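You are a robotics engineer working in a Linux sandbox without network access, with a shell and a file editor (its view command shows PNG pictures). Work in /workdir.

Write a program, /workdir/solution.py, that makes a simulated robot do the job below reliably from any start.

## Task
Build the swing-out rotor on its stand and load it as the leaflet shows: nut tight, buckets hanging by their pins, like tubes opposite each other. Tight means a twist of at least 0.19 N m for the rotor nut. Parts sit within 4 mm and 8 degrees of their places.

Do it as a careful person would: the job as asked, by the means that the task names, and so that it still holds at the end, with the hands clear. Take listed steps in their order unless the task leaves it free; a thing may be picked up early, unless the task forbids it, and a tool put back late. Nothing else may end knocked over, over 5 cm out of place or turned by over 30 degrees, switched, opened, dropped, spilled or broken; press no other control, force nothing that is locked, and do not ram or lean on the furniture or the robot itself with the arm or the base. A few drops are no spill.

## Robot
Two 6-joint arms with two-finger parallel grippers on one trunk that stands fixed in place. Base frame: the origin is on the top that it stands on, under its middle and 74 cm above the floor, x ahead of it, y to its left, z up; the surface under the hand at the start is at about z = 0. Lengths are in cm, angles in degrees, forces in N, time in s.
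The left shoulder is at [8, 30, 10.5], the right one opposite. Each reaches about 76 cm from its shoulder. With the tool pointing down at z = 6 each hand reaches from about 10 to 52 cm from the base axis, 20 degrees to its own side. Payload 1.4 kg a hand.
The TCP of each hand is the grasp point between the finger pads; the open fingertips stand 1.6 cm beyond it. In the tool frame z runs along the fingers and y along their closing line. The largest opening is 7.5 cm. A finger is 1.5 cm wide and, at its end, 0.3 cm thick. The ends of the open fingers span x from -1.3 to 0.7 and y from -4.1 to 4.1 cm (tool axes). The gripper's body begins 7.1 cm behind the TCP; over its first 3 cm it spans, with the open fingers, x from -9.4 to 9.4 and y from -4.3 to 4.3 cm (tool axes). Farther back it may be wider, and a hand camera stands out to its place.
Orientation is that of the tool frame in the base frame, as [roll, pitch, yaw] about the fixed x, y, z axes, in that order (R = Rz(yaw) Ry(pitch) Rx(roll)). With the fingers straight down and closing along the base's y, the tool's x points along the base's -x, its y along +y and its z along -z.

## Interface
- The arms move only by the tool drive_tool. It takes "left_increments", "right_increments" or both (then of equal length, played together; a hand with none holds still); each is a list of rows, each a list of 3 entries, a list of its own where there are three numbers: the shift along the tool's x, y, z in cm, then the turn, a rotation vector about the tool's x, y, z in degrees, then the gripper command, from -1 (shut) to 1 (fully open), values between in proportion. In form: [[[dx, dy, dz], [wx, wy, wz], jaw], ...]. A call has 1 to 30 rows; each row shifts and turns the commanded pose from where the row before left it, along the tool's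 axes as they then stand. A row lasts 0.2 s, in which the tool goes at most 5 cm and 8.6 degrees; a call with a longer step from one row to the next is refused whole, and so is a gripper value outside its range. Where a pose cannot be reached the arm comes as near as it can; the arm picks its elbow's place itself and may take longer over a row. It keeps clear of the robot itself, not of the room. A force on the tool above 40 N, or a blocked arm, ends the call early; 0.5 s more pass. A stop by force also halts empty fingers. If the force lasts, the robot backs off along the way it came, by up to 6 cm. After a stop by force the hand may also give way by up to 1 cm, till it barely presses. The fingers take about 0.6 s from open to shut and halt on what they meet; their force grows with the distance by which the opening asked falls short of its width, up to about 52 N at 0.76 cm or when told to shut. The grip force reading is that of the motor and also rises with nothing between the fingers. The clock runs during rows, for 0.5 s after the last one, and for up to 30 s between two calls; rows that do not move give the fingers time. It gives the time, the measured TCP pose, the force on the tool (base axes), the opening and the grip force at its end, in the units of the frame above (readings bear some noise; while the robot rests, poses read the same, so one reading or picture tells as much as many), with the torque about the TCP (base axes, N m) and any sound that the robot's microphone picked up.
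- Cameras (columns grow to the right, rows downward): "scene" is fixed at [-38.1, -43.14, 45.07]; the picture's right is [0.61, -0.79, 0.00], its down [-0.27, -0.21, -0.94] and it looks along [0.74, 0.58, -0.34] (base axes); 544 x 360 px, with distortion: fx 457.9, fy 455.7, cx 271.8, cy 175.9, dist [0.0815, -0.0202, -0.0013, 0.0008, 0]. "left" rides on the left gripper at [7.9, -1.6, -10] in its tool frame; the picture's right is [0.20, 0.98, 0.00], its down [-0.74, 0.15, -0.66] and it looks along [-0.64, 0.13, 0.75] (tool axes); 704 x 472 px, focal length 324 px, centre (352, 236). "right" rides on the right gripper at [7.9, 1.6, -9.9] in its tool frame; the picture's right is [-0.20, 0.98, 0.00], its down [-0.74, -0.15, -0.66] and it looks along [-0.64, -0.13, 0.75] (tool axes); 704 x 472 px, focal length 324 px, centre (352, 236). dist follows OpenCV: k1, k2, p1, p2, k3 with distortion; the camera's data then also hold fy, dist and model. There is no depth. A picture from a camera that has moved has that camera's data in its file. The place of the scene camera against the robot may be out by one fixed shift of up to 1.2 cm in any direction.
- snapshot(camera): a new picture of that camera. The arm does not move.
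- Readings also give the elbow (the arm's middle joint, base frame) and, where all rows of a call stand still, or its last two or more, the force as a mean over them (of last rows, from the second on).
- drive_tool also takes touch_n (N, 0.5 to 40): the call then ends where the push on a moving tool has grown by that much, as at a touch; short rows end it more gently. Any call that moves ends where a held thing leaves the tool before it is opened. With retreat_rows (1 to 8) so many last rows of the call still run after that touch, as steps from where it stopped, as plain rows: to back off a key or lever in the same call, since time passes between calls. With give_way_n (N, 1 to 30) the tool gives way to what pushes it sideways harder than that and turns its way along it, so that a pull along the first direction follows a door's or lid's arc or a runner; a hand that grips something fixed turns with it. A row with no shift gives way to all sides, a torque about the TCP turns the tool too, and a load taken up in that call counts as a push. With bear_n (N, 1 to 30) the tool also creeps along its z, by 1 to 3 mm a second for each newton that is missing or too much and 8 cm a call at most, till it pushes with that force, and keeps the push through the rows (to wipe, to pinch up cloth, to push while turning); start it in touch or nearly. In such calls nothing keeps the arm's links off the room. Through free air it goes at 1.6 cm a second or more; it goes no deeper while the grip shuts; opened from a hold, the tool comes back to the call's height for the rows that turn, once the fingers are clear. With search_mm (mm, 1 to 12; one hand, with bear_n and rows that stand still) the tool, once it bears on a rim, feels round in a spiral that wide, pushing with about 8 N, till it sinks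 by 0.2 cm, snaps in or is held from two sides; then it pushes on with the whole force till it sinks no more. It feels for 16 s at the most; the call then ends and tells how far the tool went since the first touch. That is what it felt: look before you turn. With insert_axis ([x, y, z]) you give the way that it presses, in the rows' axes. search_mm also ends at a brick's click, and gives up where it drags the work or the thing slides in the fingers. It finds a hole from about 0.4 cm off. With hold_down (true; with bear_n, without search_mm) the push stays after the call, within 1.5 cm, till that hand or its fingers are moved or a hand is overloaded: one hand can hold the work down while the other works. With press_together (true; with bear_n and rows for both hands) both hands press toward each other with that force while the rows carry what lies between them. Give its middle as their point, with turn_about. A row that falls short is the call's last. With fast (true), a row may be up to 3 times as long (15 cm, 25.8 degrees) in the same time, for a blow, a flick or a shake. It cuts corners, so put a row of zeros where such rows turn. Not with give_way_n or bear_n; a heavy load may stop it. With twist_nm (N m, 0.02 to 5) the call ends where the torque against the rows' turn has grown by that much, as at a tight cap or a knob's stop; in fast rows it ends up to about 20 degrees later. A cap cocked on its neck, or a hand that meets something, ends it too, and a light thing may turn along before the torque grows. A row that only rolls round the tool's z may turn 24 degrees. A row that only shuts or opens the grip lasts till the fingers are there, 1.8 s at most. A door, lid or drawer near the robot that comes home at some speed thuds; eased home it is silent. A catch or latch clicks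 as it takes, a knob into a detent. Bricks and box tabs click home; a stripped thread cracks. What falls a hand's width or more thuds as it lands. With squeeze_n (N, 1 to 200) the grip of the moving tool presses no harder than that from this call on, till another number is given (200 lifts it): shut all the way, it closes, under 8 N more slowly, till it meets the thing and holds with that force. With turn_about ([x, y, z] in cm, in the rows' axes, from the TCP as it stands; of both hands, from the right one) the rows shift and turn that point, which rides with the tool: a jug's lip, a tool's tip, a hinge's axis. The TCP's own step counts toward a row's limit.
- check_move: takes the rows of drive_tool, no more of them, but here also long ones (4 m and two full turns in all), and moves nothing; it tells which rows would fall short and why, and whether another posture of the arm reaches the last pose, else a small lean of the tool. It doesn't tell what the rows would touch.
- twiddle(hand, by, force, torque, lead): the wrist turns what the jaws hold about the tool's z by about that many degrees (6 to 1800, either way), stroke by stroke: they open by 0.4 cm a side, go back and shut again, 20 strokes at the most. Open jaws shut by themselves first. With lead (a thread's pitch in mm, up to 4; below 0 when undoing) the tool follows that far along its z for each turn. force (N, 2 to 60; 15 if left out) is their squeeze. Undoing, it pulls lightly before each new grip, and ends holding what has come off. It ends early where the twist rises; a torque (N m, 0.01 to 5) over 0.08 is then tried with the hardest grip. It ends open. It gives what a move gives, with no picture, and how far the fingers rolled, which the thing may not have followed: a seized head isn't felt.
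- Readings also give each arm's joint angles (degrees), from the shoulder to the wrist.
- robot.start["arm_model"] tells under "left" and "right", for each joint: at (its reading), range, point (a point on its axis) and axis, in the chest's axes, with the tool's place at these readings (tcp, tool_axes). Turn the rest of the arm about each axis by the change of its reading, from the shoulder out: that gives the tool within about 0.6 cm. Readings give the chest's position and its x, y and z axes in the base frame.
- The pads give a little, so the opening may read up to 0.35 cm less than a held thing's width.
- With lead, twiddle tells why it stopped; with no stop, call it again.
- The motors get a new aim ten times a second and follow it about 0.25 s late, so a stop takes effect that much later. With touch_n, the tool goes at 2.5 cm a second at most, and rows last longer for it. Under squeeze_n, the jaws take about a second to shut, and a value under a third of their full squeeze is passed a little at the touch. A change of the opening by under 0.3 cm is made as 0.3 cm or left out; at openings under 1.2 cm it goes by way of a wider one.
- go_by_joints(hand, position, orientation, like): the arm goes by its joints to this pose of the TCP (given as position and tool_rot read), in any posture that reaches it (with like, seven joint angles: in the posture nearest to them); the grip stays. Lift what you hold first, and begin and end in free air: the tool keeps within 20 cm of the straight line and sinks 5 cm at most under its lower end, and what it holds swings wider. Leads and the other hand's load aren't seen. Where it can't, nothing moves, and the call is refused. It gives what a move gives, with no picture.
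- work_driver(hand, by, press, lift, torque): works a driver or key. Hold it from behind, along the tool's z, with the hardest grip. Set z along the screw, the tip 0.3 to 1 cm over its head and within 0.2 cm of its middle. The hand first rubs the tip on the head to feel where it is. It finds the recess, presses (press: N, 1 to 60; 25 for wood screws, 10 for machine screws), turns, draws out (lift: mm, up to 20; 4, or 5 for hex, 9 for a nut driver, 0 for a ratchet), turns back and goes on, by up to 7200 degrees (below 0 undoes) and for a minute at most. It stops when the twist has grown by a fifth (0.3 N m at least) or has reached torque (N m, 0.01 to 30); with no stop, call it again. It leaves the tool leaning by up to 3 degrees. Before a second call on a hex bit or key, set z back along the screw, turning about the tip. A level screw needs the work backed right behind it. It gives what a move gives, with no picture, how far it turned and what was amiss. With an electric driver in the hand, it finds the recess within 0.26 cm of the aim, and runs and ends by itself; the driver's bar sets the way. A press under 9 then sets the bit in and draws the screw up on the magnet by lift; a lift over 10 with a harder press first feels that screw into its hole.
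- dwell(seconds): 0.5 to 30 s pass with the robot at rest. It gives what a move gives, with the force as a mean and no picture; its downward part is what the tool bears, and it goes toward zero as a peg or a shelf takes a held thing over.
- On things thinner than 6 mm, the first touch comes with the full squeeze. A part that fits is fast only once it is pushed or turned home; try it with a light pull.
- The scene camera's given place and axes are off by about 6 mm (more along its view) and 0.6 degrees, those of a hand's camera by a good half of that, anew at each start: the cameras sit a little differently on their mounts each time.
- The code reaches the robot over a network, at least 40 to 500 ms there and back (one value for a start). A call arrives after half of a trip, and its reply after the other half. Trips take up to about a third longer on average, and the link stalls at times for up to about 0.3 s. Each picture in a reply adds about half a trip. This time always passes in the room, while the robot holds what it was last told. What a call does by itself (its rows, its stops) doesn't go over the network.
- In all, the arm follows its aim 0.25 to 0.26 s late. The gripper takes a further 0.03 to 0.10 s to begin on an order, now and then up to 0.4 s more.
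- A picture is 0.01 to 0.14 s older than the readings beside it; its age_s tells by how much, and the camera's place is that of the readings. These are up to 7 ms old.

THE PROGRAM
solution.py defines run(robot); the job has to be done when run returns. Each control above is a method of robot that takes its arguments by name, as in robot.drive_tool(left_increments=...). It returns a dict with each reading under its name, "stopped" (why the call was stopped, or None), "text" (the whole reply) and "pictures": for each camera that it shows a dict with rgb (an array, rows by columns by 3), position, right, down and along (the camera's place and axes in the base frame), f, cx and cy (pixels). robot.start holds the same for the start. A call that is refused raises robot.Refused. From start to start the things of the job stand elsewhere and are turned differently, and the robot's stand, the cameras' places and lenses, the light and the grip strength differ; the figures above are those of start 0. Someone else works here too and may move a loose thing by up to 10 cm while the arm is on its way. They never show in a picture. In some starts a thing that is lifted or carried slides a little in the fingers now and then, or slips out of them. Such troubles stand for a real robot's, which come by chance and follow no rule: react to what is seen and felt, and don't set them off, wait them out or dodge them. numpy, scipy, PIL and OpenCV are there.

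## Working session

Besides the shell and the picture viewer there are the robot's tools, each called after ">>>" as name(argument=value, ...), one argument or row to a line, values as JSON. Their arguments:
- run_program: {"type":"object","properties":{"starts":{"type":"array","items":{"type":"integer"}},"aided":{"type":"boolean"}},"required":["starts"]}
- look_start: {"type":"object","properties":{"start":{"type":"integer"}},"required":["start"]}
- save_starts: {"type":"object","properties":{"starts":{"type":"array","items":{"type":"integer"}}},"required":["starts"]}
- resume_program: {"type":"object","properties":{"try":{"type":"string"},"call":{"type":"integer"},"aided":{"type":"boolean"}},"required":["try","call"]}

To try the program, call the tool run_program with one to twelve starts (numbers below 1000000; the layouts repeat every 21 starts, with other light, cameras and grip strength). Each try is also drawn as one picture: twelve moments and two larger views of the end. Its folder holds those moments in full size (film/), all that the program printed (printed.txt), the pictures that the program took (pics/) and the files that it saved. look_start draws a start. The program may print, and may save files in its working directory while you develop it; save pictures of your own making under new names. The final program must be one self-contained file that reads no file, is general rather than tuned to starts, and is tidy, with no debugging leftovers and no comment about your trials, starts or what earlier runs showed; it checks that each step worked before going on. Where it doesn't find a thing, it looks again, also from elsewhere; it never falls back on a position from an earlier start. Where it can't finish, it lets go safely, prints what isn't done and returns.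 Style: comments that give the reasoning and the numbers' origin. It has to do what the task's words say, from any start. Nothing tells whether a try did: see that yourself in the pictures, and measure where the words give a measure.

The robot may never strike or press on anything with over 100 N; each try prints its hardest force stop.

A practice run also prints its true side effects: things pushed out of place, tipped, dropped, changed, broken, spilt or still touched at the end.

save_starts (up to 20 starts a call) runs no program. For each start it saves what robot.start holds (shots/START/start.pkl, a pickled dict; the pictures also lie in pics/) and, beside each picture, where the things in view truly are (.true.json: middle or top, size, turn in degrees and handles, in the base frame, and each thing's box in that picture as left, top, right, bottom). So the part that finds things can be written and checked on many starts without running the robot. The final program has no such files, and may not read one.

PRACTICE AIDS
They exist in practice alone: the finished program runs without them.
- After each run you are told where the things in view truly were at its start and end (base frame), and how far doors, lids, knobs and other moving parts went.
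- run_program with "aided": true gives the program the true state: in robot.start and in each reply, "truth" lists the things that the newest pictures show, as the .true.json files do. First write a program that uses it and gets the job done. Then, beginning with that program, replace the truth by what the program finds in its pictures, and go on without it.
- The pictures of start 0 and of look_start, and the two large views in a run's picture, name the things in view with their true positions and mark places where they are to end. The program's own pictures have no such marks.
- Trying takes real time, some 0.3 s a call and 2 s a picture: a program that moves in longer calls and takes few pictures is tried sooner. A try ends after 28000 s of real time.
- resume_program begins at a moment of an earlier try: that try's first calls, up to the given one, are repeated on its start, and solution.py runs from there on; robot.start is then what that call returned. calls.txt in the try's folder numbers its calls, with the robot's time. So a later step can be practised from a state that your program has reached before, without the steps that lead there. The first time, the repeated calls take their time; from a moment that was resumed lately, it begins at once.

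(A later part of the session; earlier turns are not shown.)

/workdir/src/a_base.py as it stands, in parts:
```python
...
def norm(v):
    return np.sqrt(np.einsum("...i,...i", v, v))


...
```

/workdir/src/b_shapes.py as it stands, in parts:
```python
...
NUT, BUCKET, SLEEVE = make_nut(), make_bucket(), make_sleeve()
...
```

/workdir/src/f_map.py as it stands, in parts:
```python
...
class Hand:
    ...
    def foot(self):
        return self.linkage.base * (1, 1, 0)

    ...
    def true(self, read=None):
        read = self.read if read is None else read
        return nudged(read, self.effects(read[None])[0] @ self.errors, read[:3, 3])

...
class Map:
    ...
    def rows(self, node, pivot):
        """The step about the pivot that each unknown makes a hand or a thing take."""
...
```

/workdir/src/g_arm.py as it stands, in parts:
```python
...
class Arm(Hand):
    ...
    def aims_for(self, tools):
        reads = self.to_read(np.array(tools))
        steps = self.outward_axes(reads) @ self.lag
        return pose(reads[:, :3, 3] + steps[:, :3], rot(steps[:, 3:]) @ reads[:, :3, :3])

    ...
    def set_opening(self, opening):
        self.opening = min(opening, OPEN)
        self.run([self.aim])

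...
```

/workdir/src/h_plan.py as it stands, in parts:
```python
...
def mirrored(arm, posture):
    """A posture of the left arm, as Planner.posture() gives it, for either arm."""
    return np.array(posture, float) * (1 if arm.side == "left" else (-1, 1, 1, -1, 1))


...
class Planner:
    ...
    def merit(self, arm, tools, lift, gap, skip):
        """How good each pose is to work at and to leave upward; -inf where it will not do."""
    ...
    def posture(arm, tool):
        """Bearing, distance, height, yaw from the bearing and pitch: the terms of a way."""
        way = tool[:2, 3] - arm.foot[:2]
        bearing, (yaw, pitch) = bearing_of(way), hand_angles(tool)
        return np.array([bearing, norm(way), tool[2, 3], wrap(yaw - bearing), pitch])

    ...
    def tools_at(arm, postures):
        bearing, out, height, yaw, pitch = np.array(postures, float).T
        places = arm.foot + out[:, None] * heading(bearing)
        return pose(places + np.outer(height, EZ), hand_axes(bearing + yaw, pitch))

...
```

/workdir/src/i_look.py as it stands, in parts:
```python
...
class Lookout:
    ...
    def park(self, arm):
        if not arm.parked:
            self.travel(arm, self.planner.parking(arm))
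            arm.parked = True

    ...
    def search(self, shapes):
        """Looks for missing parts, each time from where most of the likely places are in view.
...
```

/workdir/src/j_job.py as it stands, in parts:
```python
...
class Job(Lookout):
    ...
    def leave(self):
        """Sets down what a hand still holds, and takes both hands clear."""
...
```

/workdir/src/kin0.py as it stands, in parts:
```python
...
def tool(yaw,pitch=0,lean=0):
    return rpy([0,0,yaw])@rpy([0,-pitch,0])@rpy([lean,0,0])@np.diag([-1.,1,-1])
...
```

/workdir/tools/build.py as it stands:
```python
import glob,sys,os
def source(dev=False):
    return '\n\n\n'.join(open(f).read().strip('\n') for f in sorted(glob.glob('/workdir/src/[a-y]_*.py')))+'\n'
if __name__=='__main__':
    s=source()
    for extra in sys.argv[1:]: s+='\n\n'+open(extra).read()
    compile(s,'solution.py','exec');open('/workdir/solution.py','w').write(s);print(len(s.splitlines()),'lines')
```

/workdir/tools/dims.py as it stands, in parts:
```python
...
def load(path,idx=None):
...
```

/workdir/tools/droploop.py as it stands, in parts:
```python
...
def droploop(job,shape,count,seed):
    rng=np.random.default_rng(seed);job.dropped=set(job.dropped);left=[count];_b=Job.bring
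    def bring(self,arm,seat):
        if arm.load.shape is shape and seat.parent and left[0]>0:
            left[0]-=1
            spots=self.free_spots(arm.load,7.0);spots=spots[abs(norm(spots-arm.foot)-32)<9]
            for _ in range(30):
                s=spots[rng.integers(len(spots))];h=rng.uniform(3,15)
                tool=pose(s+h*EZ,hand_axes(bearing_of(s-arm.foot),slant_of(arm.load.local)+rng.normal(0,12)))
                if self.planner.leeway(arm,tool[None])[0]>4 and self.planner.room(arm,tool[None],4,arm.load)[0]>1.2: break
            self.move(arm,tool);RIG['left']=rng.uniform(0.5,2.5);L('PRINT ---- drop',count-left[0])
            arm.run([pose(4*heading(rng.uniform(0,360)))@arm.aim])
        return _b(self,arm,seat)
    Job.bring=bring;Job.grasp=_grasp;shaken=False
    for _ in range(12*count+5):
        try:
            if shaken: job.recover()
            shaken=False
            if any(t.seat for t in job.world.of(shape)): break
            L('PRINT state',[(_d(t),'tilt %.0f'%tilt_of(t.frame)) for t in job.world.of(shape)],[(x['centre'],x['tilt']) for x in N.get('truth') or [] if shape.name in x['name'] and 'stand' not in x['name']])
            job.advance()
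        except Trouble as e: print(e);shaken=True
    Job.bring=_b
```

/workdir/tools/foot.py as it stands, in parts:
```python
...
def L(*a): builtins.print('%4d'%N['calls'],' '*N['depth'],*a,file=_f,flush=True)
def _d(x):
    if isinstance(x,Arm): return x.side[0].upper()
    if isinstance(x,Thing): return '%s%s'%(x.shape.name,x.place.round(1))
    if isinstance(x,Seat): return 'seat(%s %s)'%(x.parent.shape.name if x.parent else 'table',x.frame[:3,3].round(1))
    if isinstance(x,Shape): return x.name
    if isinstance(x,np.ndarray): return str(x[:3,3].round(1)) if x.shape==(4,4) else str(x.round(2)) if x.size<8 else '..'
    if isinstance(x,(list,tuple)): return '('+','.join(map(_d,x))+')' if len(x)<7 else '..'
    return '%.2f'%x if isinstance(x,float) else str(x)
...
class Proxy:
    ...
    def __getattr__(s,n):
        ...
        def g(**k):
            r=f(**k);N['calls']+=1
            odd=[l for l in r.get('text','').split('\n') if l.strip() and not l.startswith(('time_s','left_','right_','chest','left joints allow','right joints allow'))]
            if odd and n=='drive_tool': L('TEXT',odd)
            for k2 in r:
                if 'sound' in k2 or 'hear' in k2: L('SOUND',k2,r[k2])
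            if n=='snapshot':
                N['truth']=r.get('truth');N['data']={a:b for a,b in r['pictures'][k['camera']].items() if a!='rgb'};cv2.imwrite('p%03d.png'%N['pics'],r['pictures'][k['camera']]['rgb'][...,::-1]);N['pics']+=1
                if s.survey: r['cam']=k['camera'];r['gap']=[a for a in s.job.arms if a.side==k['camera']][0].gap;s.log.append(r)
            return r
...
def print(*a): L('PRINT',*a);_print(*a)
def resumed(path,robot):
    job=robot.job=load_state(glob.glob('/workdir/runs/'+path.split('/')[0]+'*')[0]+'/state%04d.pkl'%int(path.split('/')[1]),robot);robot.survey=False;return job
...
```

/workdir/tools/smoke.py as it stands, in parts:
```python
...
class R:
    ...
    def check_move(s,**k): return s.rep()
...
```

View /workdir/pics/tab.png

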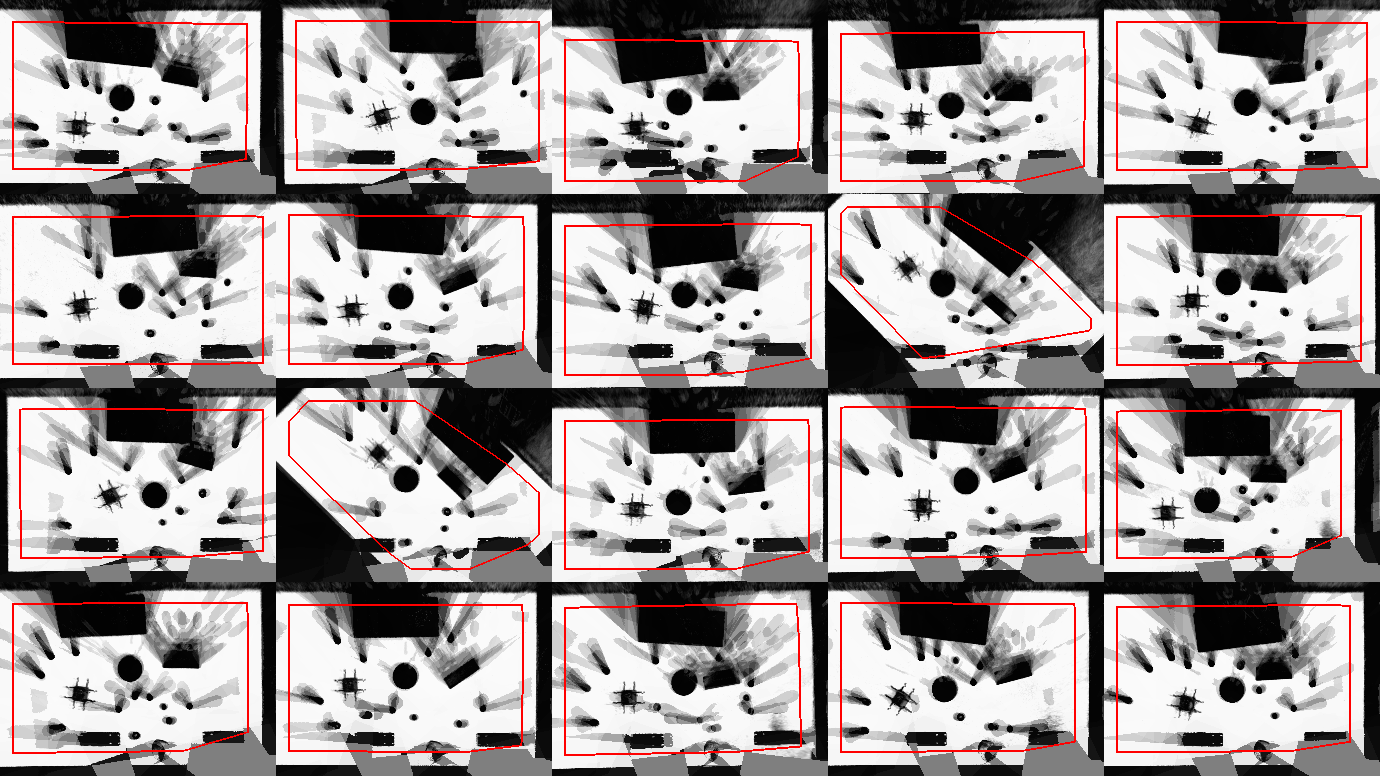

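```bash
cd /workdir && python3 - <<'E'
s=open('/workdir/tools/droploop.py').read()
s=s.replace("spots=spots[abs(norm(spots-arm.foot)-32)<9]","spots=spots[(abs(norm(spots-arm.foot)-32)<12)&(spots[:,0]>18)&(spots[:,1]>-38)&(spots[:,1]<55)]").replace("arm.load,7.0","arm.load,3.0")
s=s.replace("        except Trouble as e: print(e);shaken=True","        except Trouble as e:\n            L('PRINT',e);shaken=True\n            if job.fruitless>=1: break")
s=s.replace("[(_d(t),'tilt","[(_d(t),'tilt")
open('/workdir/tools/droploop.py','w').write(s)
s=open('/workdir/tools/foot.py').read()
s=s.replace("N['truth']=r.get('truth');","N['truth']=r.get('truth');")
E
python3 - <<'E'
import pickle
d=pickle.load(open('/workdir/runs/050_start214/look013.pkl','rb'));print(d['truth'])
E
cat > /tmp/exp.py <<'E'
def main(robot):
    job=resumed('044_start214/190',robot);droploop(job,NUT,12,2);job.leave()
E
python3 tools/build.py tools/foot.py tools/rig.py tools/droploop.py /tmp/exp.py
```

```text
[{'name': 'rotor stand', 'centre': [33.0, 8.2, 6.3], 'size': [12.4, 12.4, 12.5], 'yaw': -2.0, 'tilt': 0, 'foot_top_z': [0.0, 12.5]}, {'name': 'collar', 'centre': [33.1, 8.2, 7.2], 'size': [3.4, 3.4, 1.2], 'yaw': -46.0, 'tilt': 0, 'foot_top_z': [6.6, 7.8]}, {'name': 'rotor', 'centre': [33.0, 8.2, 9.1], 'size': [15.4, 15.4, 2.6], 'yaw': 85.0, 'tilt': 0, 'foot_top_z': [7.8, 10.4]}, {'name': 'thick washer', 'centre': [33.0, 8.2, 10.8], 'size': [3.0, 3.0, 0.8], 'yaw': -6.0, 'tilt': 0, 'foot_top_z': [10.4, 11.2]}, {'name': 'swing bucket', 'centre': [25.1, 45.9, 4.0], 'size': [4.0, 5.8, 8.0], 'yaw': 155.0, 'tilt': 0, 'foot_top_z': [0.0, 8.0]}, {'name': 'tube sleeve', 'centre': [23.9, -11.9, 4.3], 'size': [3.6, 3.6, 8.6], 'yaw': -96.0, 'tilt': 0, 'foot_top_z': [0.0, 8.6]}, {'name': 'yellow tube', 'centre': [45.4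, -4.9, 6.6], 'size': [2.2, 2.2, 11.9], 'yaw': -84.0, 'tilt': 0, 'foot_top_z': [0.6, 12.5]}, {'name': 'swing bucket', 'centre': [37.1, 49.8, 4.0], 'size': [4.0, 5.8, 8.0], 'yaw': -57.0, 'tilt': 0, 'foot_top_z': [0.0, 8.0]}, {'name': 'tube sleeve', 'centre': [21.4, -24.6, 4.3], 'size': [3.6, 3.6, 8.6], 'yaw': -102.0, 'tilt': 0, 'foot_top_z': [0.0, 8.6]}, {'name': 'red tube', 'centre': [46.8, -18.1, 6.6], 'size': [2.2, 2.2, 11.9], 'yaw': -84.0, 'tilt': 0, 'foot_top_z': [0.6, 12.5]}, {'name': 'swing bucket', 'centre': [54.6, 36.4, 4.0], 'size': [4.0, 5.8, 8.0], 'yaw': 44.0, 'tilt': 0, 'foot_top_z': [0.0, 8.0]}, {'name': 'tube sleeve', 'centre': [28.1, -5.7, 4.3], 'size': [3.6, 3.6, 8.6], 'yaw': -168.0, 'tilt': 0, 'foot_top_z': [0.0, 8.6]}, {'name': 'yellow tube', 'centre': [45.9, -9.3, 6.6], 'size': [2.2, 2.2, 11.9], 'yaw': -84.0, 'tilt': 0, 'foot_top_z': [0.6, 12.5]}, {'name': 'swing bucket', 'centre': [41.6, 31.7, 4.0], 'size': [4.0, 5.8, 8.0], 'yaw': 136.0, 'tilt': 0, 'foot_top_z': [0.0, 8.0]}, {'name': 'tube sleeve', 'centre': [34.5, -32.6, 4.3], 'size': [3.6, 3.6, 8.6], 'yaw': -121.0, 'tilt': 0, 'foot_top_z': [0.0, 8.6]}, {'name': 'red tube', 'centre': [46.3, -13.7, 6.6], 'size': [2.2, 2.2, 11.9], 'yaw': -84.0, 'tilt': 0, 'foot_top_z': [0.6, 12.5]}]
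2878 lines
```

>>> resume_program(
  try="044_start214",
  call=190,
  aided=true,
)

```text
start 214: the program ran to its end; ended at 2218 s after 966 calls; force stops 0; side effects: none; picture: runs/051_start214/film.png
truly, at the start (base frame, cm): rotor stand middle [33.0, 8.2, 6.3], turned -2.0 degrees; collar middle [51.0, -27.4, 0.6], turned -93.0 degrees; rotor middle [22.0, 31.2, 1.3], turned 162.0 degrees; thick washer middle [20.2, -4.8, 0.4], turned -47.0 degrees; swing bucket middle [25.1, 45.9, 4.0], turned 155.0 degrees; tube sleeve middle [23.9, -11.9, 4.3], turned -96.0 degrees; yellow tube middle [45.4, -4.9, 6.6], turned -84.0 degrees; swing bucket middle [37.1, 49.8, 4.0], turned -57.0 degrees; tube sleeve middle [21.4, -24.6, 4.3], turned -102.0 degrees; red tube middle [46.8, -18.1, 6.6], turned -84.0 degrees; swing bucket middle [54.6, 36.4, 4.0], turned 44.0 degrees; tube sleeve middle [28.1, -5.7, 4.3], turned -168.0 degrees; yellow tube middle [45.9, -9.3, 6.6], turned -84.0 degrees; swing bucket middle [41.6, 31.7, 4.0], turned 136.0 degrees; tube sleeve middle [34.5, -32.6, 4.3], turned -121.0 degrees; red tube middle [46.3, -13.7, 6.6], turned -84.0 degrees
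truly, at the end (base frame, cm): rotor stand middle [33.0, 8.2, 6.3], turned -2.0 degrees; rotor middle [33.0, 8.2, 9.1], turned 85.0 degrees; thick washer middle [33.0, 8.2, 10.8], turned -6.0 degrees; swing bucket middle [25.1, 45.9, 4.0], turned 155.0 degrees; tube sleeve middle [23.9, -11.9, 4.3], turned -96.0 degrees; yellow tube middle [45.4, -4.9, 6.6], turned -84.0 degrees; swing bucket middle [37.1, 49.8, 4.0], turned -57.0 degrees; tube sleeve middle [21.4, -24.6, 4.3], turned -102.0 degrees; red tube middle [46.8, -18.1, 6.6], turned -84.0 degrees; swing bucket middle [54.6, 36.4, 4.0], turned 44.0 degrees; tube sleeve middle [28.1, -5.7, 4.3], turned -168.0 degrees; yellow tube middle [45.9, -9.3, 6.6], turned -84.0 degrees; swing bucket middle [41.6, 31.7, 4.0], turned 136.0 degrees; tube sleeve middle [34.5, -32.6, 4.3], turned -121.0 degrees; red tube middle [46.3, -13.7, 6.6], turned -84.0 degrees; rotor nut middle [12.8, 29.2, 0.9], turned -151.0 degrees
```

```bash
cd /workdir; cat > tools/dl.sh <<'E'
grep -E "PRINT|\+$2|-$2| pick |let_go|search.*False|STOP" /workdir/runs/$1*/dev.txt | grep -v "state \[\] \[\]\|slipped out\|---- drop" | sed 's/PRINT//; s/posture//; s/  */ /g' | cut -c1-120
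E
bash tools/dl.sh 051 nut | head -190
```

```text
 190 state [('nut[ 15.8 -19.8 -0. ]', 'tilt 0')] []
 201 pick R nut[ 15.5 -19.9 9.3] (5,6) -> True gap 3.07 [ 48. 14. 11. -69. 24.]
 202 rig: lets go of nut at [ 44.4 -33. 6.3]
 206 state [] [([15.8, -19.7, 0.9], 0)]
 208 look#3 r +nut[ 41.2 -31.1 1.7]
 218 pick R nut[ 40.9 -31.4 10.7] (34,10) -> True gap 3.12 [ -1. 34. 11. -58. 48.]
 226 look#9 r ? *sle q0.94 s0.60 x4 +nut[ 36.9 -15. 1.6]
 226 let_go R seat(table [ 36.3 -14.8 1.6]) -> 2.1s
 226 state [('nut[ 36.9 -15. 1.6]', 'tilt 90')] [([36.8, -14.1, 1.6], 90)]
 237 pick R nut[ 36.8 -15.1 10. ] (0,9) -> True gap 3.09 [27. 34. 11. 83. 12.] 2.3s
 245 look#15 r ? +nut[16.7 1. 1.6]
 245 let_go R seat(table [16.8 1.6 1.6]) -> 3.0s
 245 state [('nut[16.7 1. 1.6]', 'tilt 90')] [([16.2, 1.5, 1.6], 90)]
 252 pick L nut[16.9 1. 1.7] (3,15) !! the arm does not get down to the nut
 252 the arm does not get down to the nut
 255 state [('nut[16.9 1. 1.7]', 'tilt 90')] [([16.2, 1.5, 1.6], 90)]
 260 pick R nut[16.7 0.8 1.6] (0,1) !! the arm does not get down to the nut
 260 the arm does not get down to the nut
 263 state [('nut[16.7 0.8 1.6]', 'tilt 89')] [([16.2, 1.5, 1.6], 90)]
 267 STOP out of reach [0.0, 0.11, 0.06] [-0.2, -0.8, -0.2] gap 6.19 ["left hand out of reach, approached as far as the 
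 267 pick L nut[16.7 0.8 1.6] (0,0) !! the left arm was stopped: out of reach
 267 the left arm was stopped: out of reach
 270 state [('nut[16.7 0.8 1.6]', 'tilt 89')] [([16.2, 1.5, 1.6], 90)]
 276 pick L nut[16.9 1. 1.7] (3,15) !! the arm does not get down to the nut
 276 the arm does not get down to the nut
 279 state [('nut[16.9 1. 1.7]', 'tilt 89')] [([16.2, 1.5, 1.6], 90)]
 286 pick R nut[16.8 0.9 1.5] (0,1) !! the arm does not get down to the nut
 286 the arm does not get down to the nut
 289 state [('nut[16.8 0.9 1.5]', 'tilt 88')] [([16.2, 1.5, 1.6], 90)]
 293 STOP out of reach [0.04, 0.04, 0.05] [-0.5, -0.1, 2.1] gap 6.19 ["left hand out of reach, approached as far as the 
 293 pick L nut[16.8 0.9 1.5] (0,0) !! the left arm was stopped: out of reach
 293 the left arm was stopped: out of reach
 296 state [('nut[16.8 0.9 1.5]', 'tilt 88')] [([16.2, 1.5, 1.6], 90)]
 304 pick R nut[16.8 0.9 1.5] (0,4) !! the arm does not get down to the nut
 304 the arm does not get down to the nut
 307 state [('nut[16.8 0.9 1.5]', 'tilt 91')] [([16.2, 1.5, 1.6], 90)]
 319 pick L nut[16.8 1.4 10. ] (3,13) -> True gap 3.06 [-72. 29. 11. 42. 35.] 2.1s
 327 look#30 l ? +nut[34.2 33.1 1.6]
 327 let_go L seat(table [34. 33.1 1.6]) -> 3.3s
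 327 state [('nut[34.2 33.1 1.6]', 'tilt 90')] []
 337 pick L nut[33.9 33. 10.1] (0,4) -> True gap 3.06 [ 9. 28. 11. 82. -19.]
 346 look#36 l ? +nut[16.7 0.4 1.6]
 346 let_go L seat(table [16.8 0.4 1.6]) -> 
 346 state [('nut[16.7 0.4 1.6]', 'tilt 90')] [([15.9, 0.0, 1.5], 90)]
 351 pick R nut[16.7 0.4 1.6] (3,15) !! the arm does not get down to the nut
 351 the arm does not get down to the nut
 354 state [('nut[16.7 0.4 1.6]', 'tilt 90')] [([15.9, 0.0, 1.5], 90)]
 357 STOP out of reach [0.04, 0.07, 0.07] [0.9, -0.7, 2.2] gap 6.16 ["left hand out of reach, approached as far as the a
 357 pick L nut[16.7 0.4 1.6] (0,2) !! the left arm was stopped: out of reach
 357 the left arm was stopped: out of reach
 360 state [('nut[16.7 0.4 1.6]', 'tilt 90')] [([15.9, 0.0, 1.5], 90)]
 365 pick R nut[16.7 0.4 1.6] (3,15) !! the arm does not get down to the nut
 365 the arm does not get down to the nut
 368 state [('nut[16.7 0.4 1.6]', 'tilt 89')] [([15.9, 0.0, 1.5], 90)]
 373 pick L nut[16.7 0.4 1.6] (0,2) !! the arm does not get down to the nut
 373 the arm does not get down to the nut
 375 STOP out of reach [-0.01, 0.05, 0.01] [0.9, 2.4, -1.3] gap 6.16 ["left hand out of reach, approached as far as the 
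 375 the left arm was stopped: out of reach
 377 STOP out of reach [-0.06, 0.03, -0.01] [-0.3, 1.6, -1.9] gap 6.16 ["left hand out of reach, approached as far as th
 377 the left arm was stopped: out of reach
 379 STOP out of reach [-0.06, 0.05, 0.03] [0.6, 1.7, -0.5] gap 6.16 ["left hand out of reach, approached as far as the 
 379 the left arm was stopped: out of reach
 381 state [('nut[16.7 0.4 1.6]', 'tilt 89')] [([15.9, 0.0, 1.5], 90)]
 393 pick R nut[16.4 0.2 10.1] (3,13) -> True gap 3.06 [ 73. 31. 11. -41. 35.] 2.3s
 401 look#45 r ? +nut[18.8 -0.5 1.6]
 401 let_go R seat(table [18.8 -0.4 1.6]) -> 5.4s
 401 state [('nut[18.8 -0.5 1.6]', 'tilt 90')] []
 405 STOP out of reach [-0.06, -0.01, 0.01] [0.3, 0.6, 0.8] gap 6.16 ["right hand out of reach, approached as far as the
 405 pick R nut[18.8 -0.6 1.5] (0,0) !! the right arm was stopped: out of reach
 405 the right arm was stopped: out of reach
 408 state [('nut[18.8 -0.6 1.5]', 'tilt 91')] [([18.0, 0.1, 1.5], 90)]
 416 pick L nut[18.8 -0.5 1.6] (3,14) !! the arm does not get down to the nut
 416 the arm does not get down to the nut
 419 state [('nut[18.8 -0.5 1.6]', 'tilt 89')] []
 424 STOP out of reach [-0.03, 0.04, 0.01] [0.1, 0.0, 0.8] gap 6.16 ["right hand out of reach, approached as far as the 
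 424 pick R nut[18.8 -0.5 1.5] (0,0) !! the right arm was stopped: out of reach
 424 the right arm was stopped: out of reach
 427 state [('nut[18.8 -0.5 1.5]', 'tilt 92')] []
 434 pick L nut[18.8 -0.5 1.6] (3,14) !! the arm does not get down to the nut
 434 the arm does not get down to the nut
 437 state [('nut[18.8 -0.5 1.6]', 'tilt 91')] []
 448 pick R nut[18.7 -0.7 7.9] (3,13) -> True gap 3.06 [ 70. 32. 9. -100. 37.] 2.4s
 456 look#57 r ? +nut[16.6 -0.4 1.6]
 456 let_go R seat(table [16.8 -0.4 1.6]) -> 5.7s
 456 state [('nut[16.6 -0.4 1.6]', 'tilt 90')] []
 462 pick R nut[16.5 -0.6 1.6] (0,4) !! the arm does not get down to the nut
 462 the arm does not get down to the nut
 465 state [('nut[16.5 -0.6 1.6]', 'tilt 90')] []
 470 pick R nut[16.4 -0.6 1.6] (0,4) !! the arm does not get down to the nut
 470 the arm does not get down to the nut
 473 state [('nut[16.4 -0.6 1.6]', 'tilt 90')] []
 488 pick L nut[16.4 -0.5 10.2] (3,7) -> True gap 3.06 [-73. 31. 11. 44. -1.] 2.7s
 496 look#68 l ? +nut[16.8 -1.6 1.6]
 496 let_go L seat(table [16.8 -1.6 1.6]) -> 2.4s
 496 state [('nut[16.8 -1.6 1.6]', 'tilt 90')] [([16.1, -1.8, 1.5], 90)]
 508 pick R nut[16.9 -1.7 11.1] (3,14) -> True gap 3.06 [ 71. 29. 12. -41. 41.] 2.5s
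 510 the nut has slid too far in the fingers
 513 state [('nut[ 31.9 -12.6 4.9]', 'tilt 9')] [([31.9, -12.2, 2.4], 6)]
 515 the nut has slid too far in the fingers
 518 state [('nut[18.7 -0.7 5.7]', 'tilt 86')] []
 518 there is no place to put the nut
 521 state [('nut[18.7 -0.8 5.6]', 'tilt 86')] []
 529 look#76 r ? +nut[14.8 5.8 1.6]
 529 let_go R seat(table [14.8 5.7 1.6]) -> 6.2s
 529 state [('nut[14.8 5.8 1.6]', 'tilt 90')] [([14.0, 6.3, 1.5], 90)]
 543 pick L nut[14.5 6.2 10.4] (3,14) -> True gap 3.06 [-74. 24. 11. 56. 42.] 3.3s
 549 STOP out of reach [0.05, 0.0, 0.03] [-3.2, -1.7, 0.6] gap 3.06 ['left hand out of reach, approached as far as the a
 549 the left arm was stopped: out of reach
 552 state [('nut[43.4 20.8 3. ]', 'tilt 83')] [([43.9, 22.0, 2.5], 87)]
 560 let_go L seat(table [36. 40. 0.]) -> 
 560 state [('nut[36. 39.7 0. ]', 'tilt 0')] [([35.8, 39.6, 0.9], 0)]
 572 pick L nut[35.6 39.6 9. ] (32,3) -> True gap 3.06 [18. 31. 11. 0. 5.] 2.0s
 573 rig: lets go of nut at [29.4 27.5 11.5]
 577 state [] [([35.8, 39.6, 0.9], 0)]
 583 look#92 l +nut[13.4 30. 1.6]
 583 no nut can be reached
 586 state [] [([12.8, 29.2, 0.9], 180)]
 588 look#93 l +nut[12.9 29.3 1.8]
 588 no nut can be reached
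 591 state [] [([12.8, 29.2, 0.9], 180)]
 593 look#94 l +nut[12.9 29.2 1.8]
 593 no nut can be reached
 596 state [] [([12.8, 29.2, 0.9], 180)]
 598 look#95 l +nut[12.9 29.2 1.8]
 598 no nut can be reached
 601 state [] [([12.8, 29.2, 0.9], 180)]
 603 look#96 l +nut[12.9 29.3 1.8]
 603 no nut can be reached
 606 state [] [([12.8, 29.2, 0.9], 180)]
 608 look#97 l +nut[12.8 29.2 1.8]
 608 no nut can be reached
 611 state [] [([12.8, 29.2, 0.9], 180)]
 613 look#98 l +nut[12.8 29.2 1.8]
 613 no nut can be reached
 616 state [] [([12.8, 29.2, 0.9], 180)]
 618 look#99 l +nut[12.8 29.2 1.8]
 618 no nut can be reached
 621 state [] [([12.8, 29.2, 0.9], 180)]
 623 look#100 l +nut[12.8 29.3 1.8]
 623 no nut can be reached
 626 state [] [([12.8, 29.2, 0.9], 180)]
 628 look#101 l +nut[12.8 29.3 1.8]
 628 no nut can be reached
 631 state [] [([12.8, 29.2, 0.9], 180)]
 633 look#102 l +nut[12.8 29.3 1.8]
 633 no nut can be reached
 636 state [] [([12.8, 29.2, 0.9], 180)]
 638 look#103 l +nut[12.8 29.3 1.8]
 638 no nut can be reached
 641 state [] [([12.8, 29.2, 0.9], 180)]
 643 look#104 l +nut[12.8 29.2 1.8]
 643 no nut can be reached
 646 state [] [([12.8, 29.2, 0.9], 180)]
 648 look#105 l +nut[12.8 29.3 1.8]
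 648 no nut can be reached
 651 state [] [([12.8, 29.2, 0.9], 180)]
 653 look#106 l +nut[12.8 29.2 1.8]
 653 no nut can be reached
 656 state [] [([12.8, 29.2, 0.9], 180)]
 658 look#107 l +nut[12.8 29.3 1.8]
 658 no nut can be reached
 661 state [] [([12.8, 29.2, 0.9], 180)]
 663 look#108 l +nut[12.8 29.2 1.8]
 663 no nut can be reached
 666 state [] [([12.8, 29.2, 0.9], 180)]
 668 look#109 l +nut[12.8 29.2 1.8]
 668 no nut can be reached
 671 state [] [([12.8, 29.2, 0.9], 180)]
 673 look#110 l +nut[12.8 29.2 1.8]
 673 no nut can be reached
 676 state [] [([12.8, 29.2, 0.9], 180)]
 678 look#111 l +nut[12.8 29.2 1.8]
 678 no nut can be reached
 681 state [] [([12.8, 29.2, 0.9], 180)]
 683 look#112 l +nut[12.8 29.2 1.8]
 683 no nut can be reached
 686 state [] [([12.8, 29.2, 0.9], 180)]
 688 look#113 l +nut[12.8 29.2 1.8]
 688 no nut can be reached
 691 state [] [([12.8, 29.2, 0.9], 180)]
 693 look#114 l +nut[12.8 29.2 1.8]
 693 no nut can be reached
 696 state [] [([12.8, 29.2, 0.9], 180)]
 698 look#115 l +nut[12.8 29.2 1.8]
 698 no nut can be reached
 701 state [] [([12.8, 29.2, 0.9], 180)]
 703 look#116 l +nut[12.8 29.2 1.8]
 703 no nut can be reached
 706 state [] [([12.8, 29.2, 0.9], 180)]
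 708 look#117 l +nut[12.8 29.2 1.8]
```

```bash
cd /workdir && grep STOP runs/051_start214/dev.txt | cut -d'[' -f4- | sort | uniq -c | cut -c1-300; cat src/e_kin.py; cat > /tmp/exp.py <<'E'
def main(robot):
    job=resumed('044_start214/190',robot);pl=job.planner;rng=np.random.default_rng(0);out=[]
    for arm in job.arms: job.park(arm)
    job.world.things=[];job.world.wall=None
    for arm in job.arms:
        arm.set_opening(5.0);start=pl.posture(arm,arm.true());n=0
        while n<700:
            po=mirrored(arm,rng.uniform((-110,8,0.8,-125,-57),(100,50,9,125,78)));po[2]=0.8+8*rng.random()**2;tool=pl.tools_at(arm,[po])
            if tool[0,0,3]<2 or (tool[0,0,3]>28 and rng.random()<0.6) or not np.isfinite(pl.merit(arm,tool,3,5.0,())[0]): continue
            top=po+(0,0,3,0,0);mid=np.array([po[0],max(po[1],22),14,0,18]);way=np.vstack([np.linspace(start,mid,6)[1:],np.linspace(mid,top,10)[1:],[po]])
            r=robot.check_move(**arm.rows(arm.aims_for(pl.tools_at(arm,way))));n+=1
            out.append((arm.side,po,tool[0],arm.aims_for(tool)[0],r['text']))
    pickle.dump(out,open('probe.pkl','wb'))
E
python3 tools/build.py tools/foot.py /tmp/exp.py
```

```text
      2 "left hand out of reach, approached as far as the arm can: row 1 (row 1: the arm would meet the robot's body; short by 0.3 cm and 0.0 degrees)"]
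      1 "left hand out of reach, approached as far as the arm can: row 12 (row 12: the arm would meet the robot's body; short by 0.6 cm and 2.0 degrees)"]
      1 "left hand out of reach, approached as far as the arm can: row 15 (row 15: the arm would meet the robot's body; short by 0.7 cm and 4.0 degrees)"]
      1 "left hand out of reach, approached as far as the arm can: row 16 (row 16: the arm would meet the robot's body; short by 2.0 cm and 4.0 degrees)"]
      1 "left hand out of reach, approached as far as the arm can: row 2 (row 2: the arm would meet the robot's body; short by 0.8 cm and 0.0 degrees)"]
      1 "right hand out of reach, approached as far as the arm can: row 1 (row 1: the arm would meet the robot's body; short by 0.8 cm and 0.0 degrees)"]
      1 "right hand out of reach, approached as far as the arm can: row 1 (row 1: the arm would meet the robot's body; short by 1.0 cm and 0.0 degrees)"]
      1 'left hand out of reach, approached as far as the arm can: row 3 (row 3: joint 6 at its end (1 is at the shoulder); short by 0.2 cm and 5.0 degrees)']
# ---------------------------------------------------------------------------- the arms' geometry

class Linkage:
    """An arm's geometry, from the robot's own arm model."""

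    def __init__(self, start, side):
        model = start["arm_model"][side]
        real = [0, 1, 3, 4, 5, 6]  # the third of the seven joints is a dummy
        point = np.array(model["point"])[real] + start["chest position"]
        axis = np.array(model["axis"])[real]
        reach = np.linalg.lstsq(np.c_[axis[4], -axis[5]], point[5] - point[4], rcond=None)[0][0]
        wrist = point[4] + reach * axis[4]  # where the last two axes meet
        tcp = np.array(model["tcp"]) + start["chest position"]
        tool_axes = np.array(model["tool_axes"])
        self.base = np.r_[point[0, :2], point[1, 2]]
        self.shoulder_out = norm(point[1] - self.base)
        self.upper, self.fore, self.neck = norm(np.diff([*point[1:4], wrist], axis=0))
        self.wrist_in_tool = tool_axes @ (wrist - tcp)
        self.zero, self.sign = np.zeros(6), np.ones(6)
        angles, _, axes = self.solve(pose(tcp, tool_axes.T)[None])
        self.sign = np.sign((axes[0] * axis).sum(1))
        self.zero = np.array(model["at"])[real] - self.sign * angles[0]
        self.range = np.array(model["range"])[real]

    def solve(self, tools):
        """For each tool pose, elbow up: joint angles, a point on each joint's axis, the axes."""
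        along = tools[:, :3, 2]
        wrist = carry(tools, [self.wrist_in_tool])[:, 0]
        swing = bearing_of(wrist - self.base)
        out, side = heading(swing), heading(swing + 90)
        lean = (along * side).sum(1)
        neck = unit(along - lean[:, None] * side)
        shoulder, knuckle = self.base + self.shoulder_out * out, wrist - self.neck * neck
        span = norm(knuckle - shoulder)

        def from_vertical(v):
            return np.arctan2((v * out).sum(1), v[:, 2]) % (2 * math.pi)

        def corner(a, b, opposite):
            return np.arccos(np.clip((a * a + b * b - opposite * opposite) / (2 * a * b), -1, 1))

        lift = from_vertical(knuckle - shoulder) - corner(self.upper, span, self.fore)
        bend = math.pi - corner(self.upper, self.fore, span)
        elbow = shoulder + self.upper * (np.sin(lift)[:, None] * out + np.cos(lift)[:, None] * EZ)
        cross = np.cross(neck, side)
        roll = np.arctan2((np.cross(-cross, tools[:, :3, 0]) * along).sum(1),
                          -(cross * tools[:, :3, 0]).sum(1))
        angles = np.degrees([np.radians(swing), lift, bend, from_vertical(neck) - lift - bend,
                             np.arcsin(np.clip(lean, -1, 1)), roll]).T
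        points = np.stack([self.base + 0 * out, shoulder, elbow, knuckle, wrist, wrist], 1)
        axes = np.stack([EZ + 0 * out, side, side, side, cross, along], 1)
        return self.zero + self.sign * wrap(angles), points, axes

    def leeway(self, tools):
        """For each tool pose, the degrees left to a joint's limit or to a straight elbow."""
        angles = self.solve(tools)[0]
        left = np.minimum(angles - self.range[:, 0], self.range[:, 1] - angles).min(1)
        bend = self.sign[2] * (angles[:, 2] - self.zero[2])
        # Near a straight elbow 5 degrees of bend give as little room as 1 does elsewhere.
        return np.minimum(left, (bend - 10) / 5)


2828 lines
```

>>> resume_program(
  try="044_start214",
  call=190,
)

```text
start 214: the program ran to its end; ended at 683 s after 1403 calls; force stops 0; side effects: none; picture: runs/052_start214/film.png
truly, at the start (base frame, cm): rotor stand middle [33.0, 8.2, 6.3], turned -2.0 degrees; collar middle [51.0, -27.4, 0.6], turned -93.0 degrees; rotor middle [22.0, 31.2, 1.3], turned 162.0 degrees; thick washer middle [20.2, -4.8, 0.4], turned -47.0 degrees; swing bucket middle [25.1, 45.9, 4.0], turned 155.0 degrees; tube sleeve middle [23.9, -11.9, 4.3], turned -96.0 degrees; yellow tube middle [45.4, -4.9, 6.6], turned -84.0 degrees; swing bucket middle [37.1, 49.8, 4.0], turned -57.0 degrees; tube sleeve middle [21.4, -24.6, 4.3], turned -102.0 degrees; red tube middle [46.8, -18.1, 6.6], turned -84.0 degrees; swing bucket middle [54.6, 36.4, 4.0], turned 44.0 degrees; tube sleeve middle [28.1, -5.7, 4.3], turned -168.0 degrees; yellow tube middle [45.9, -9.3, 6.6], turned -84.0 degrees; swing bucket middle [41.6, 31.7, 4.0], turned 136.0 degrees; tube sleeve middle [34.5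, -32.6, 4.3], turned -121.0 degrees; red tube middle [46.3, -13.7, 6.6], turned -84.0 degrees
truly, at the end (base frame, cm): rotor stand middle [33.0, 8.2, 6.3], turned -2.0 degrees; rotor middle [33.0, 8.2, 9.1], turned 85.0 degrees; thick washer middle [33.0, 8.2, 10.8], turned -6.0 degrees; tube sleeve middle [23.9, -11.9, 4.3], turned -96.0 degrees; yellow tube middle [45.4, -4.9, 6.6], turned -84.0 degrees; swing bucket middle [37.1, 49.8, 4.0], turned -57.0 degrees; tube sleeve middle [21.4, -24.6, 4.3], turned -102.0 degrees; red tube middle [46.8, -18.1, 6.6], turned -84.0 degrees; swing bucket middle [54.6, 36.4, 4.0], turned 44.0 degrees; tube sleeve middle [28.1, -5.7, 4.3], turned -168.0 degrees; yellow tube middle [45.9, -9.3, 6.6], turned -84.0 degrees; swing bucket middle [41.6, 31.7, 4.0], turned 136.0 degrees; tube sleeve middle [34.5, -32.6, 4.3], turned -121.0 degrees; red tube middle [46.3, -13.7, 6.6], turned -84.0 degrees; rotor nut middle [15.8, -19.7, 0.9], turned 79.0 degrees
```

```bash
cd /workdir && ls && ls runs | tail -20 && wc -l src/*.py && diff -r src old/src_v3 | head -400
```

```text
old
pics
runs
shots
solution.py
src
start0
tools
044_start218
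044_start219
044_start220
045_start218
046_start218
047_start218
048_start219
049_start300
049_start301
049_start302
049_start303
049_start304
049_start305
049_start306
049_start307
049_start308
049_start309
050_start214
051_start214
052_start214
   159 src/a_base.py
   265 src/b_shapes.py
   312 src/c_picture.py
    62 src/e_kin.py
   467 src/f_map.py
   139 src/g_arm.py
   216 src/h_plan.py
   246 src/i_look.py
   798 src/j_job.py
    31 src/kin0.py
    75 src/vis0.py
  2770 total
diff -r src/a_base.py old/src_v3/a_base.py
125,129c125
<     return abs(frame[2, 2]) < 0.5
< 
< 
< def overturned(frame):
<     return frame[2, 2] <= -0.5
---
>     return frame[2, 2] < 0.5
diff -r src/b_shapes.py old/src_v3/b_shapes.py
32,33c32
<         self.fallen, self.lying = None, False  # its look when it lies; whether this is that look
<         self.short = height < 2 * radius
---
>         self.fallen = None
89c88
<         fallen.axes, fallen.lying = unit(ring(1, incline, 36)), True
---
>         fallen.axes = unit(ring(1, incline, 36))
131d129
< BOSS = 0.6  # the height of the nut's
172,181d169
< def make_nut():
<     """A knurled disc on a boss. The boss and the mouths of the bore show which way up it is."""
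<     nut = Shape("nut", 1, 1.6, 1.8, (*RED, (-2.4, -0.7))).drum(1.56, BOSS, 1.8)
<     nut.solid(0.82, 0, BOSS).wall(0.82, (0, BOSS), keyed=True)
<     for radius, z in ((0.39, 1.8), (0.42, 0), (0.82, 0), (0.82, BOSS)):
<         nut.circle(radius, z, keyed=True)
<     inside = [(1.1, 1.8), (1.1, 0.9)]
<     return nut.probes(inside, 1.6, 1.6, bottom=0.3).topples((1.6, BOSS), (1.6, 1.8), inside)
< 
< 
228c216
< NUT, BUCKET, SLEEVE = make_nut(), make_bucket(), make_sleeve()
---
> BUCKET, SLEEVE = make_bucket(), make_sleeve()
232a221,222
> NUT = Shape("nut", 1, 1.6, 1.8, (*RED, (-2.4, -0.7))).drum(1.56, 0.6, 1.8).circle(0.39, 1.8)
> NUT.solid(1.0, 0, 0.6).probes([(1.1, 1.8), (1.1, 0.9)], 1.6, 1.6, bottom=0.3)
diff -r src/c_picture.py old/src_v3/c_picture.py
263,275d262
<     def keyed_match(self, shape, frame, others):
<         """How well the edges that show a part's turn match: each found counts for it, else against."""
<         edges = self.outline(shape, frame, others)[0]
<         edges = edges[edges[:, 6] > 0]
<         if not len(edges):
<             return 0.0
<         # In pixels, the 0.8 mm by which a pin's tip may be off between two turns that are tried.
<         blur = max(0.9, 0.08 * self.focal / norm(carry(frame, shape.landmark) - self.camera[:3, 3]))
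<         pixels, normals, _ = self.linearise(edges, frame, EZ)
<         offsets, strength = self.find_edges(pixels, normals, round(2 * blur))
<         found = np.minimum(strength / (3 * self.grain), 1) * np.exp(-(offsets / blur) ** 2)
<         return np.sum(found - 0.25)
< 
279,280c266,277
<         merits = np.array([self.keyed_match(shape, frame @ upright((0, 0, 0), turn), others)
<                            for turn in turns])
---
>         merits = np.zeros(len(turns))
>         # In pixels, the 0.8 mm by which a pin's tip may be off between two of these turns.
>         blur = max(0.9, 0.08 * self.focal / norm(carry(frame, shape.landmark) - self.camera[:3, 3]))
>         for k, turn in enumerate(turns):
>             turned = frame @ upright((0, 0, 0), turn)
>             edges = self.outline(shape, turned, others)[0]
>             edges = edges[edges[:, 6] > 0]
>             if len(edges):
>                 pixels, normals, _ = self.linearise(edges, turned, EZ)
>                 offsets, strength = self.find_edges(pixels, normals, round(2 * blur))
>                 merits[k] = np.sum(np.minimum(strength / (3 * self.grain), 1)
>                                    * np.exp(-(offsets / blur) ** 2) - 0.25)
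diff -r src/f_map.py old/src_v3/f_map.py
293,301d292
<     def flip(self, picture, nut):
<         """Turns a loose nut over in the map if its boss shows on the other side of the disc."""
<         frames = nut.frame, nut.frame @ about((BOSS + NUT.height) / 2 * EZ, 180 * EX)
<         this, other = (picture.keyed_match(NUT, at, self.in_front(picture, nut)) for at in frames)
<         if not nut.parent and other > max(this + 6, 2):  # in plain view they differ by over 10
<             frame = nut.frame @ about(NUT.middle, 180 * EX)
<             self.put(nut, None, frame, resting(NUT, frame, 0.6, 0.1))
<             self.measure(picture, [nut])
< 
320c311
<         core = (core - shape.middle) * (not shape.lying)
---
>         core = (core - shape.middle) * (len(shape.axes) == 1)
323c314
<         if shape is ROTOR or shape.lying:  # costly to try in all turns: skip wide areas
---
>         if shape is ROTOR or len(shape.axes) > 1:  # costly to try in all turns: skip wide areas
337,338d327
<         # The colour hardly tells head from foot, and not at all which way a short part lies.
<         ways = min(len(axes), 18 if shape.short else 2)
346c335,337
<             yield from shift @ frames[best - np.arange(ways) * len(frames) // ways]
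---
>             yield shift @ frames[best]
>             if lies(frames[best]):  # the colour hardly tells head from foot
>                 yield shift @ frames[best - len(frames) // 2]
400c391
<                 rolled_up = shape.lying and thing.shape.name != shape.name
---
>                 rolled_up = len(shape.axes) > 1 and thing.shape.name != shape.name
448,455d438
< 
<     def inland(self):
<         """For each spot, how far inside the table's edge it is. The table has no hollow corners."""
<         bare = np.uint8(cv2.blur(self.table, (4, 4)) > 0.3)
<         patches = cv2.findContours(bare, cv2.RETR_EXTERNAL, cv2.CHAIN_APPROX_SIMPLE)[-2]
<         edge = cv2.convexHull(max(patches, key=cv2.contourArea))
<         top = cv2.polylines(cv2.fillConvexPoly(0 * bare, edge, 1), [edge], True, 0)
<         return 0.5 * cv2.distanceTransform(top, cv2.DIST_L2, 3).ravel()
diff -r src/h_plan.py old/src_v3/h_plan.py
40,41d39
<     if overturned(frame):
<         frame = frame @ about(shape.middle, 180 * EX)
diff -r src/i_look.py old/src_v3/i_look.py
179,180d178
<         for nut in world.of(NUT):
<             world.flip(picture, nut)
diff -r src/j_job.py old/src_v3/j_job.py
165,166c165
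<         safe = (table > -0.1) & (self.world.inland() > radius + 4)
<         spots = TABLE_GRID[safe & (TABLE_GRID % 2 == 0).all(1)]
---
>         spots = TABLE_GRID[(table > -0.1) & (TABLE_GRID % 2 == 0).all(1)]
191c190
<         """The merit of each grip on a fallen part for what follows, given those at its seat.
---
>         """The merit of each grip on a lying part for what follows, given the pitches' at its seat.
194d192
<         An overturned nut takes two such turns, so it is first stood on its rim.
196,197d193
<         if overturned(thing.frame):
<             return np.where(PITCHES - LYING_PITCHES[0] > 80, -abs(PITCHES - 54) / 12, REGRIP)
205,206d200
<         if shape.short:
<             return np.where(SWIVEL | BY_FOOT, -np.inf, merits)
215c209
<         shape, fallen = thing.shape, lies(thing.frame) or overturned(thing.frame)
---
>         shape, fallen = thing.shape, lies(thing.frame)
276,277c270
<             flipped = planned[:3, 2] @ thing.frame[:3, 2] < 0
<             if norm(change[:3]) > 1.2 or turned or flipped or thing.turn_known != turn_known:
---
>             if norm(change[:3]) > 1.2 or turned or thing.turn_known != turn_known:
486c479
<         for spot in some(max(shape.height / 2 - 1.5, 2.5)) if shape.fallen else ():
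---
>         for spot in some(shape.height / 2 - 1.5) if shape.fallen else ():
509c502
<         if not thing.parent and tilt_of(thing.frame) < 60:
---
>         if not thing.parent and not lies(thing.frame):
```

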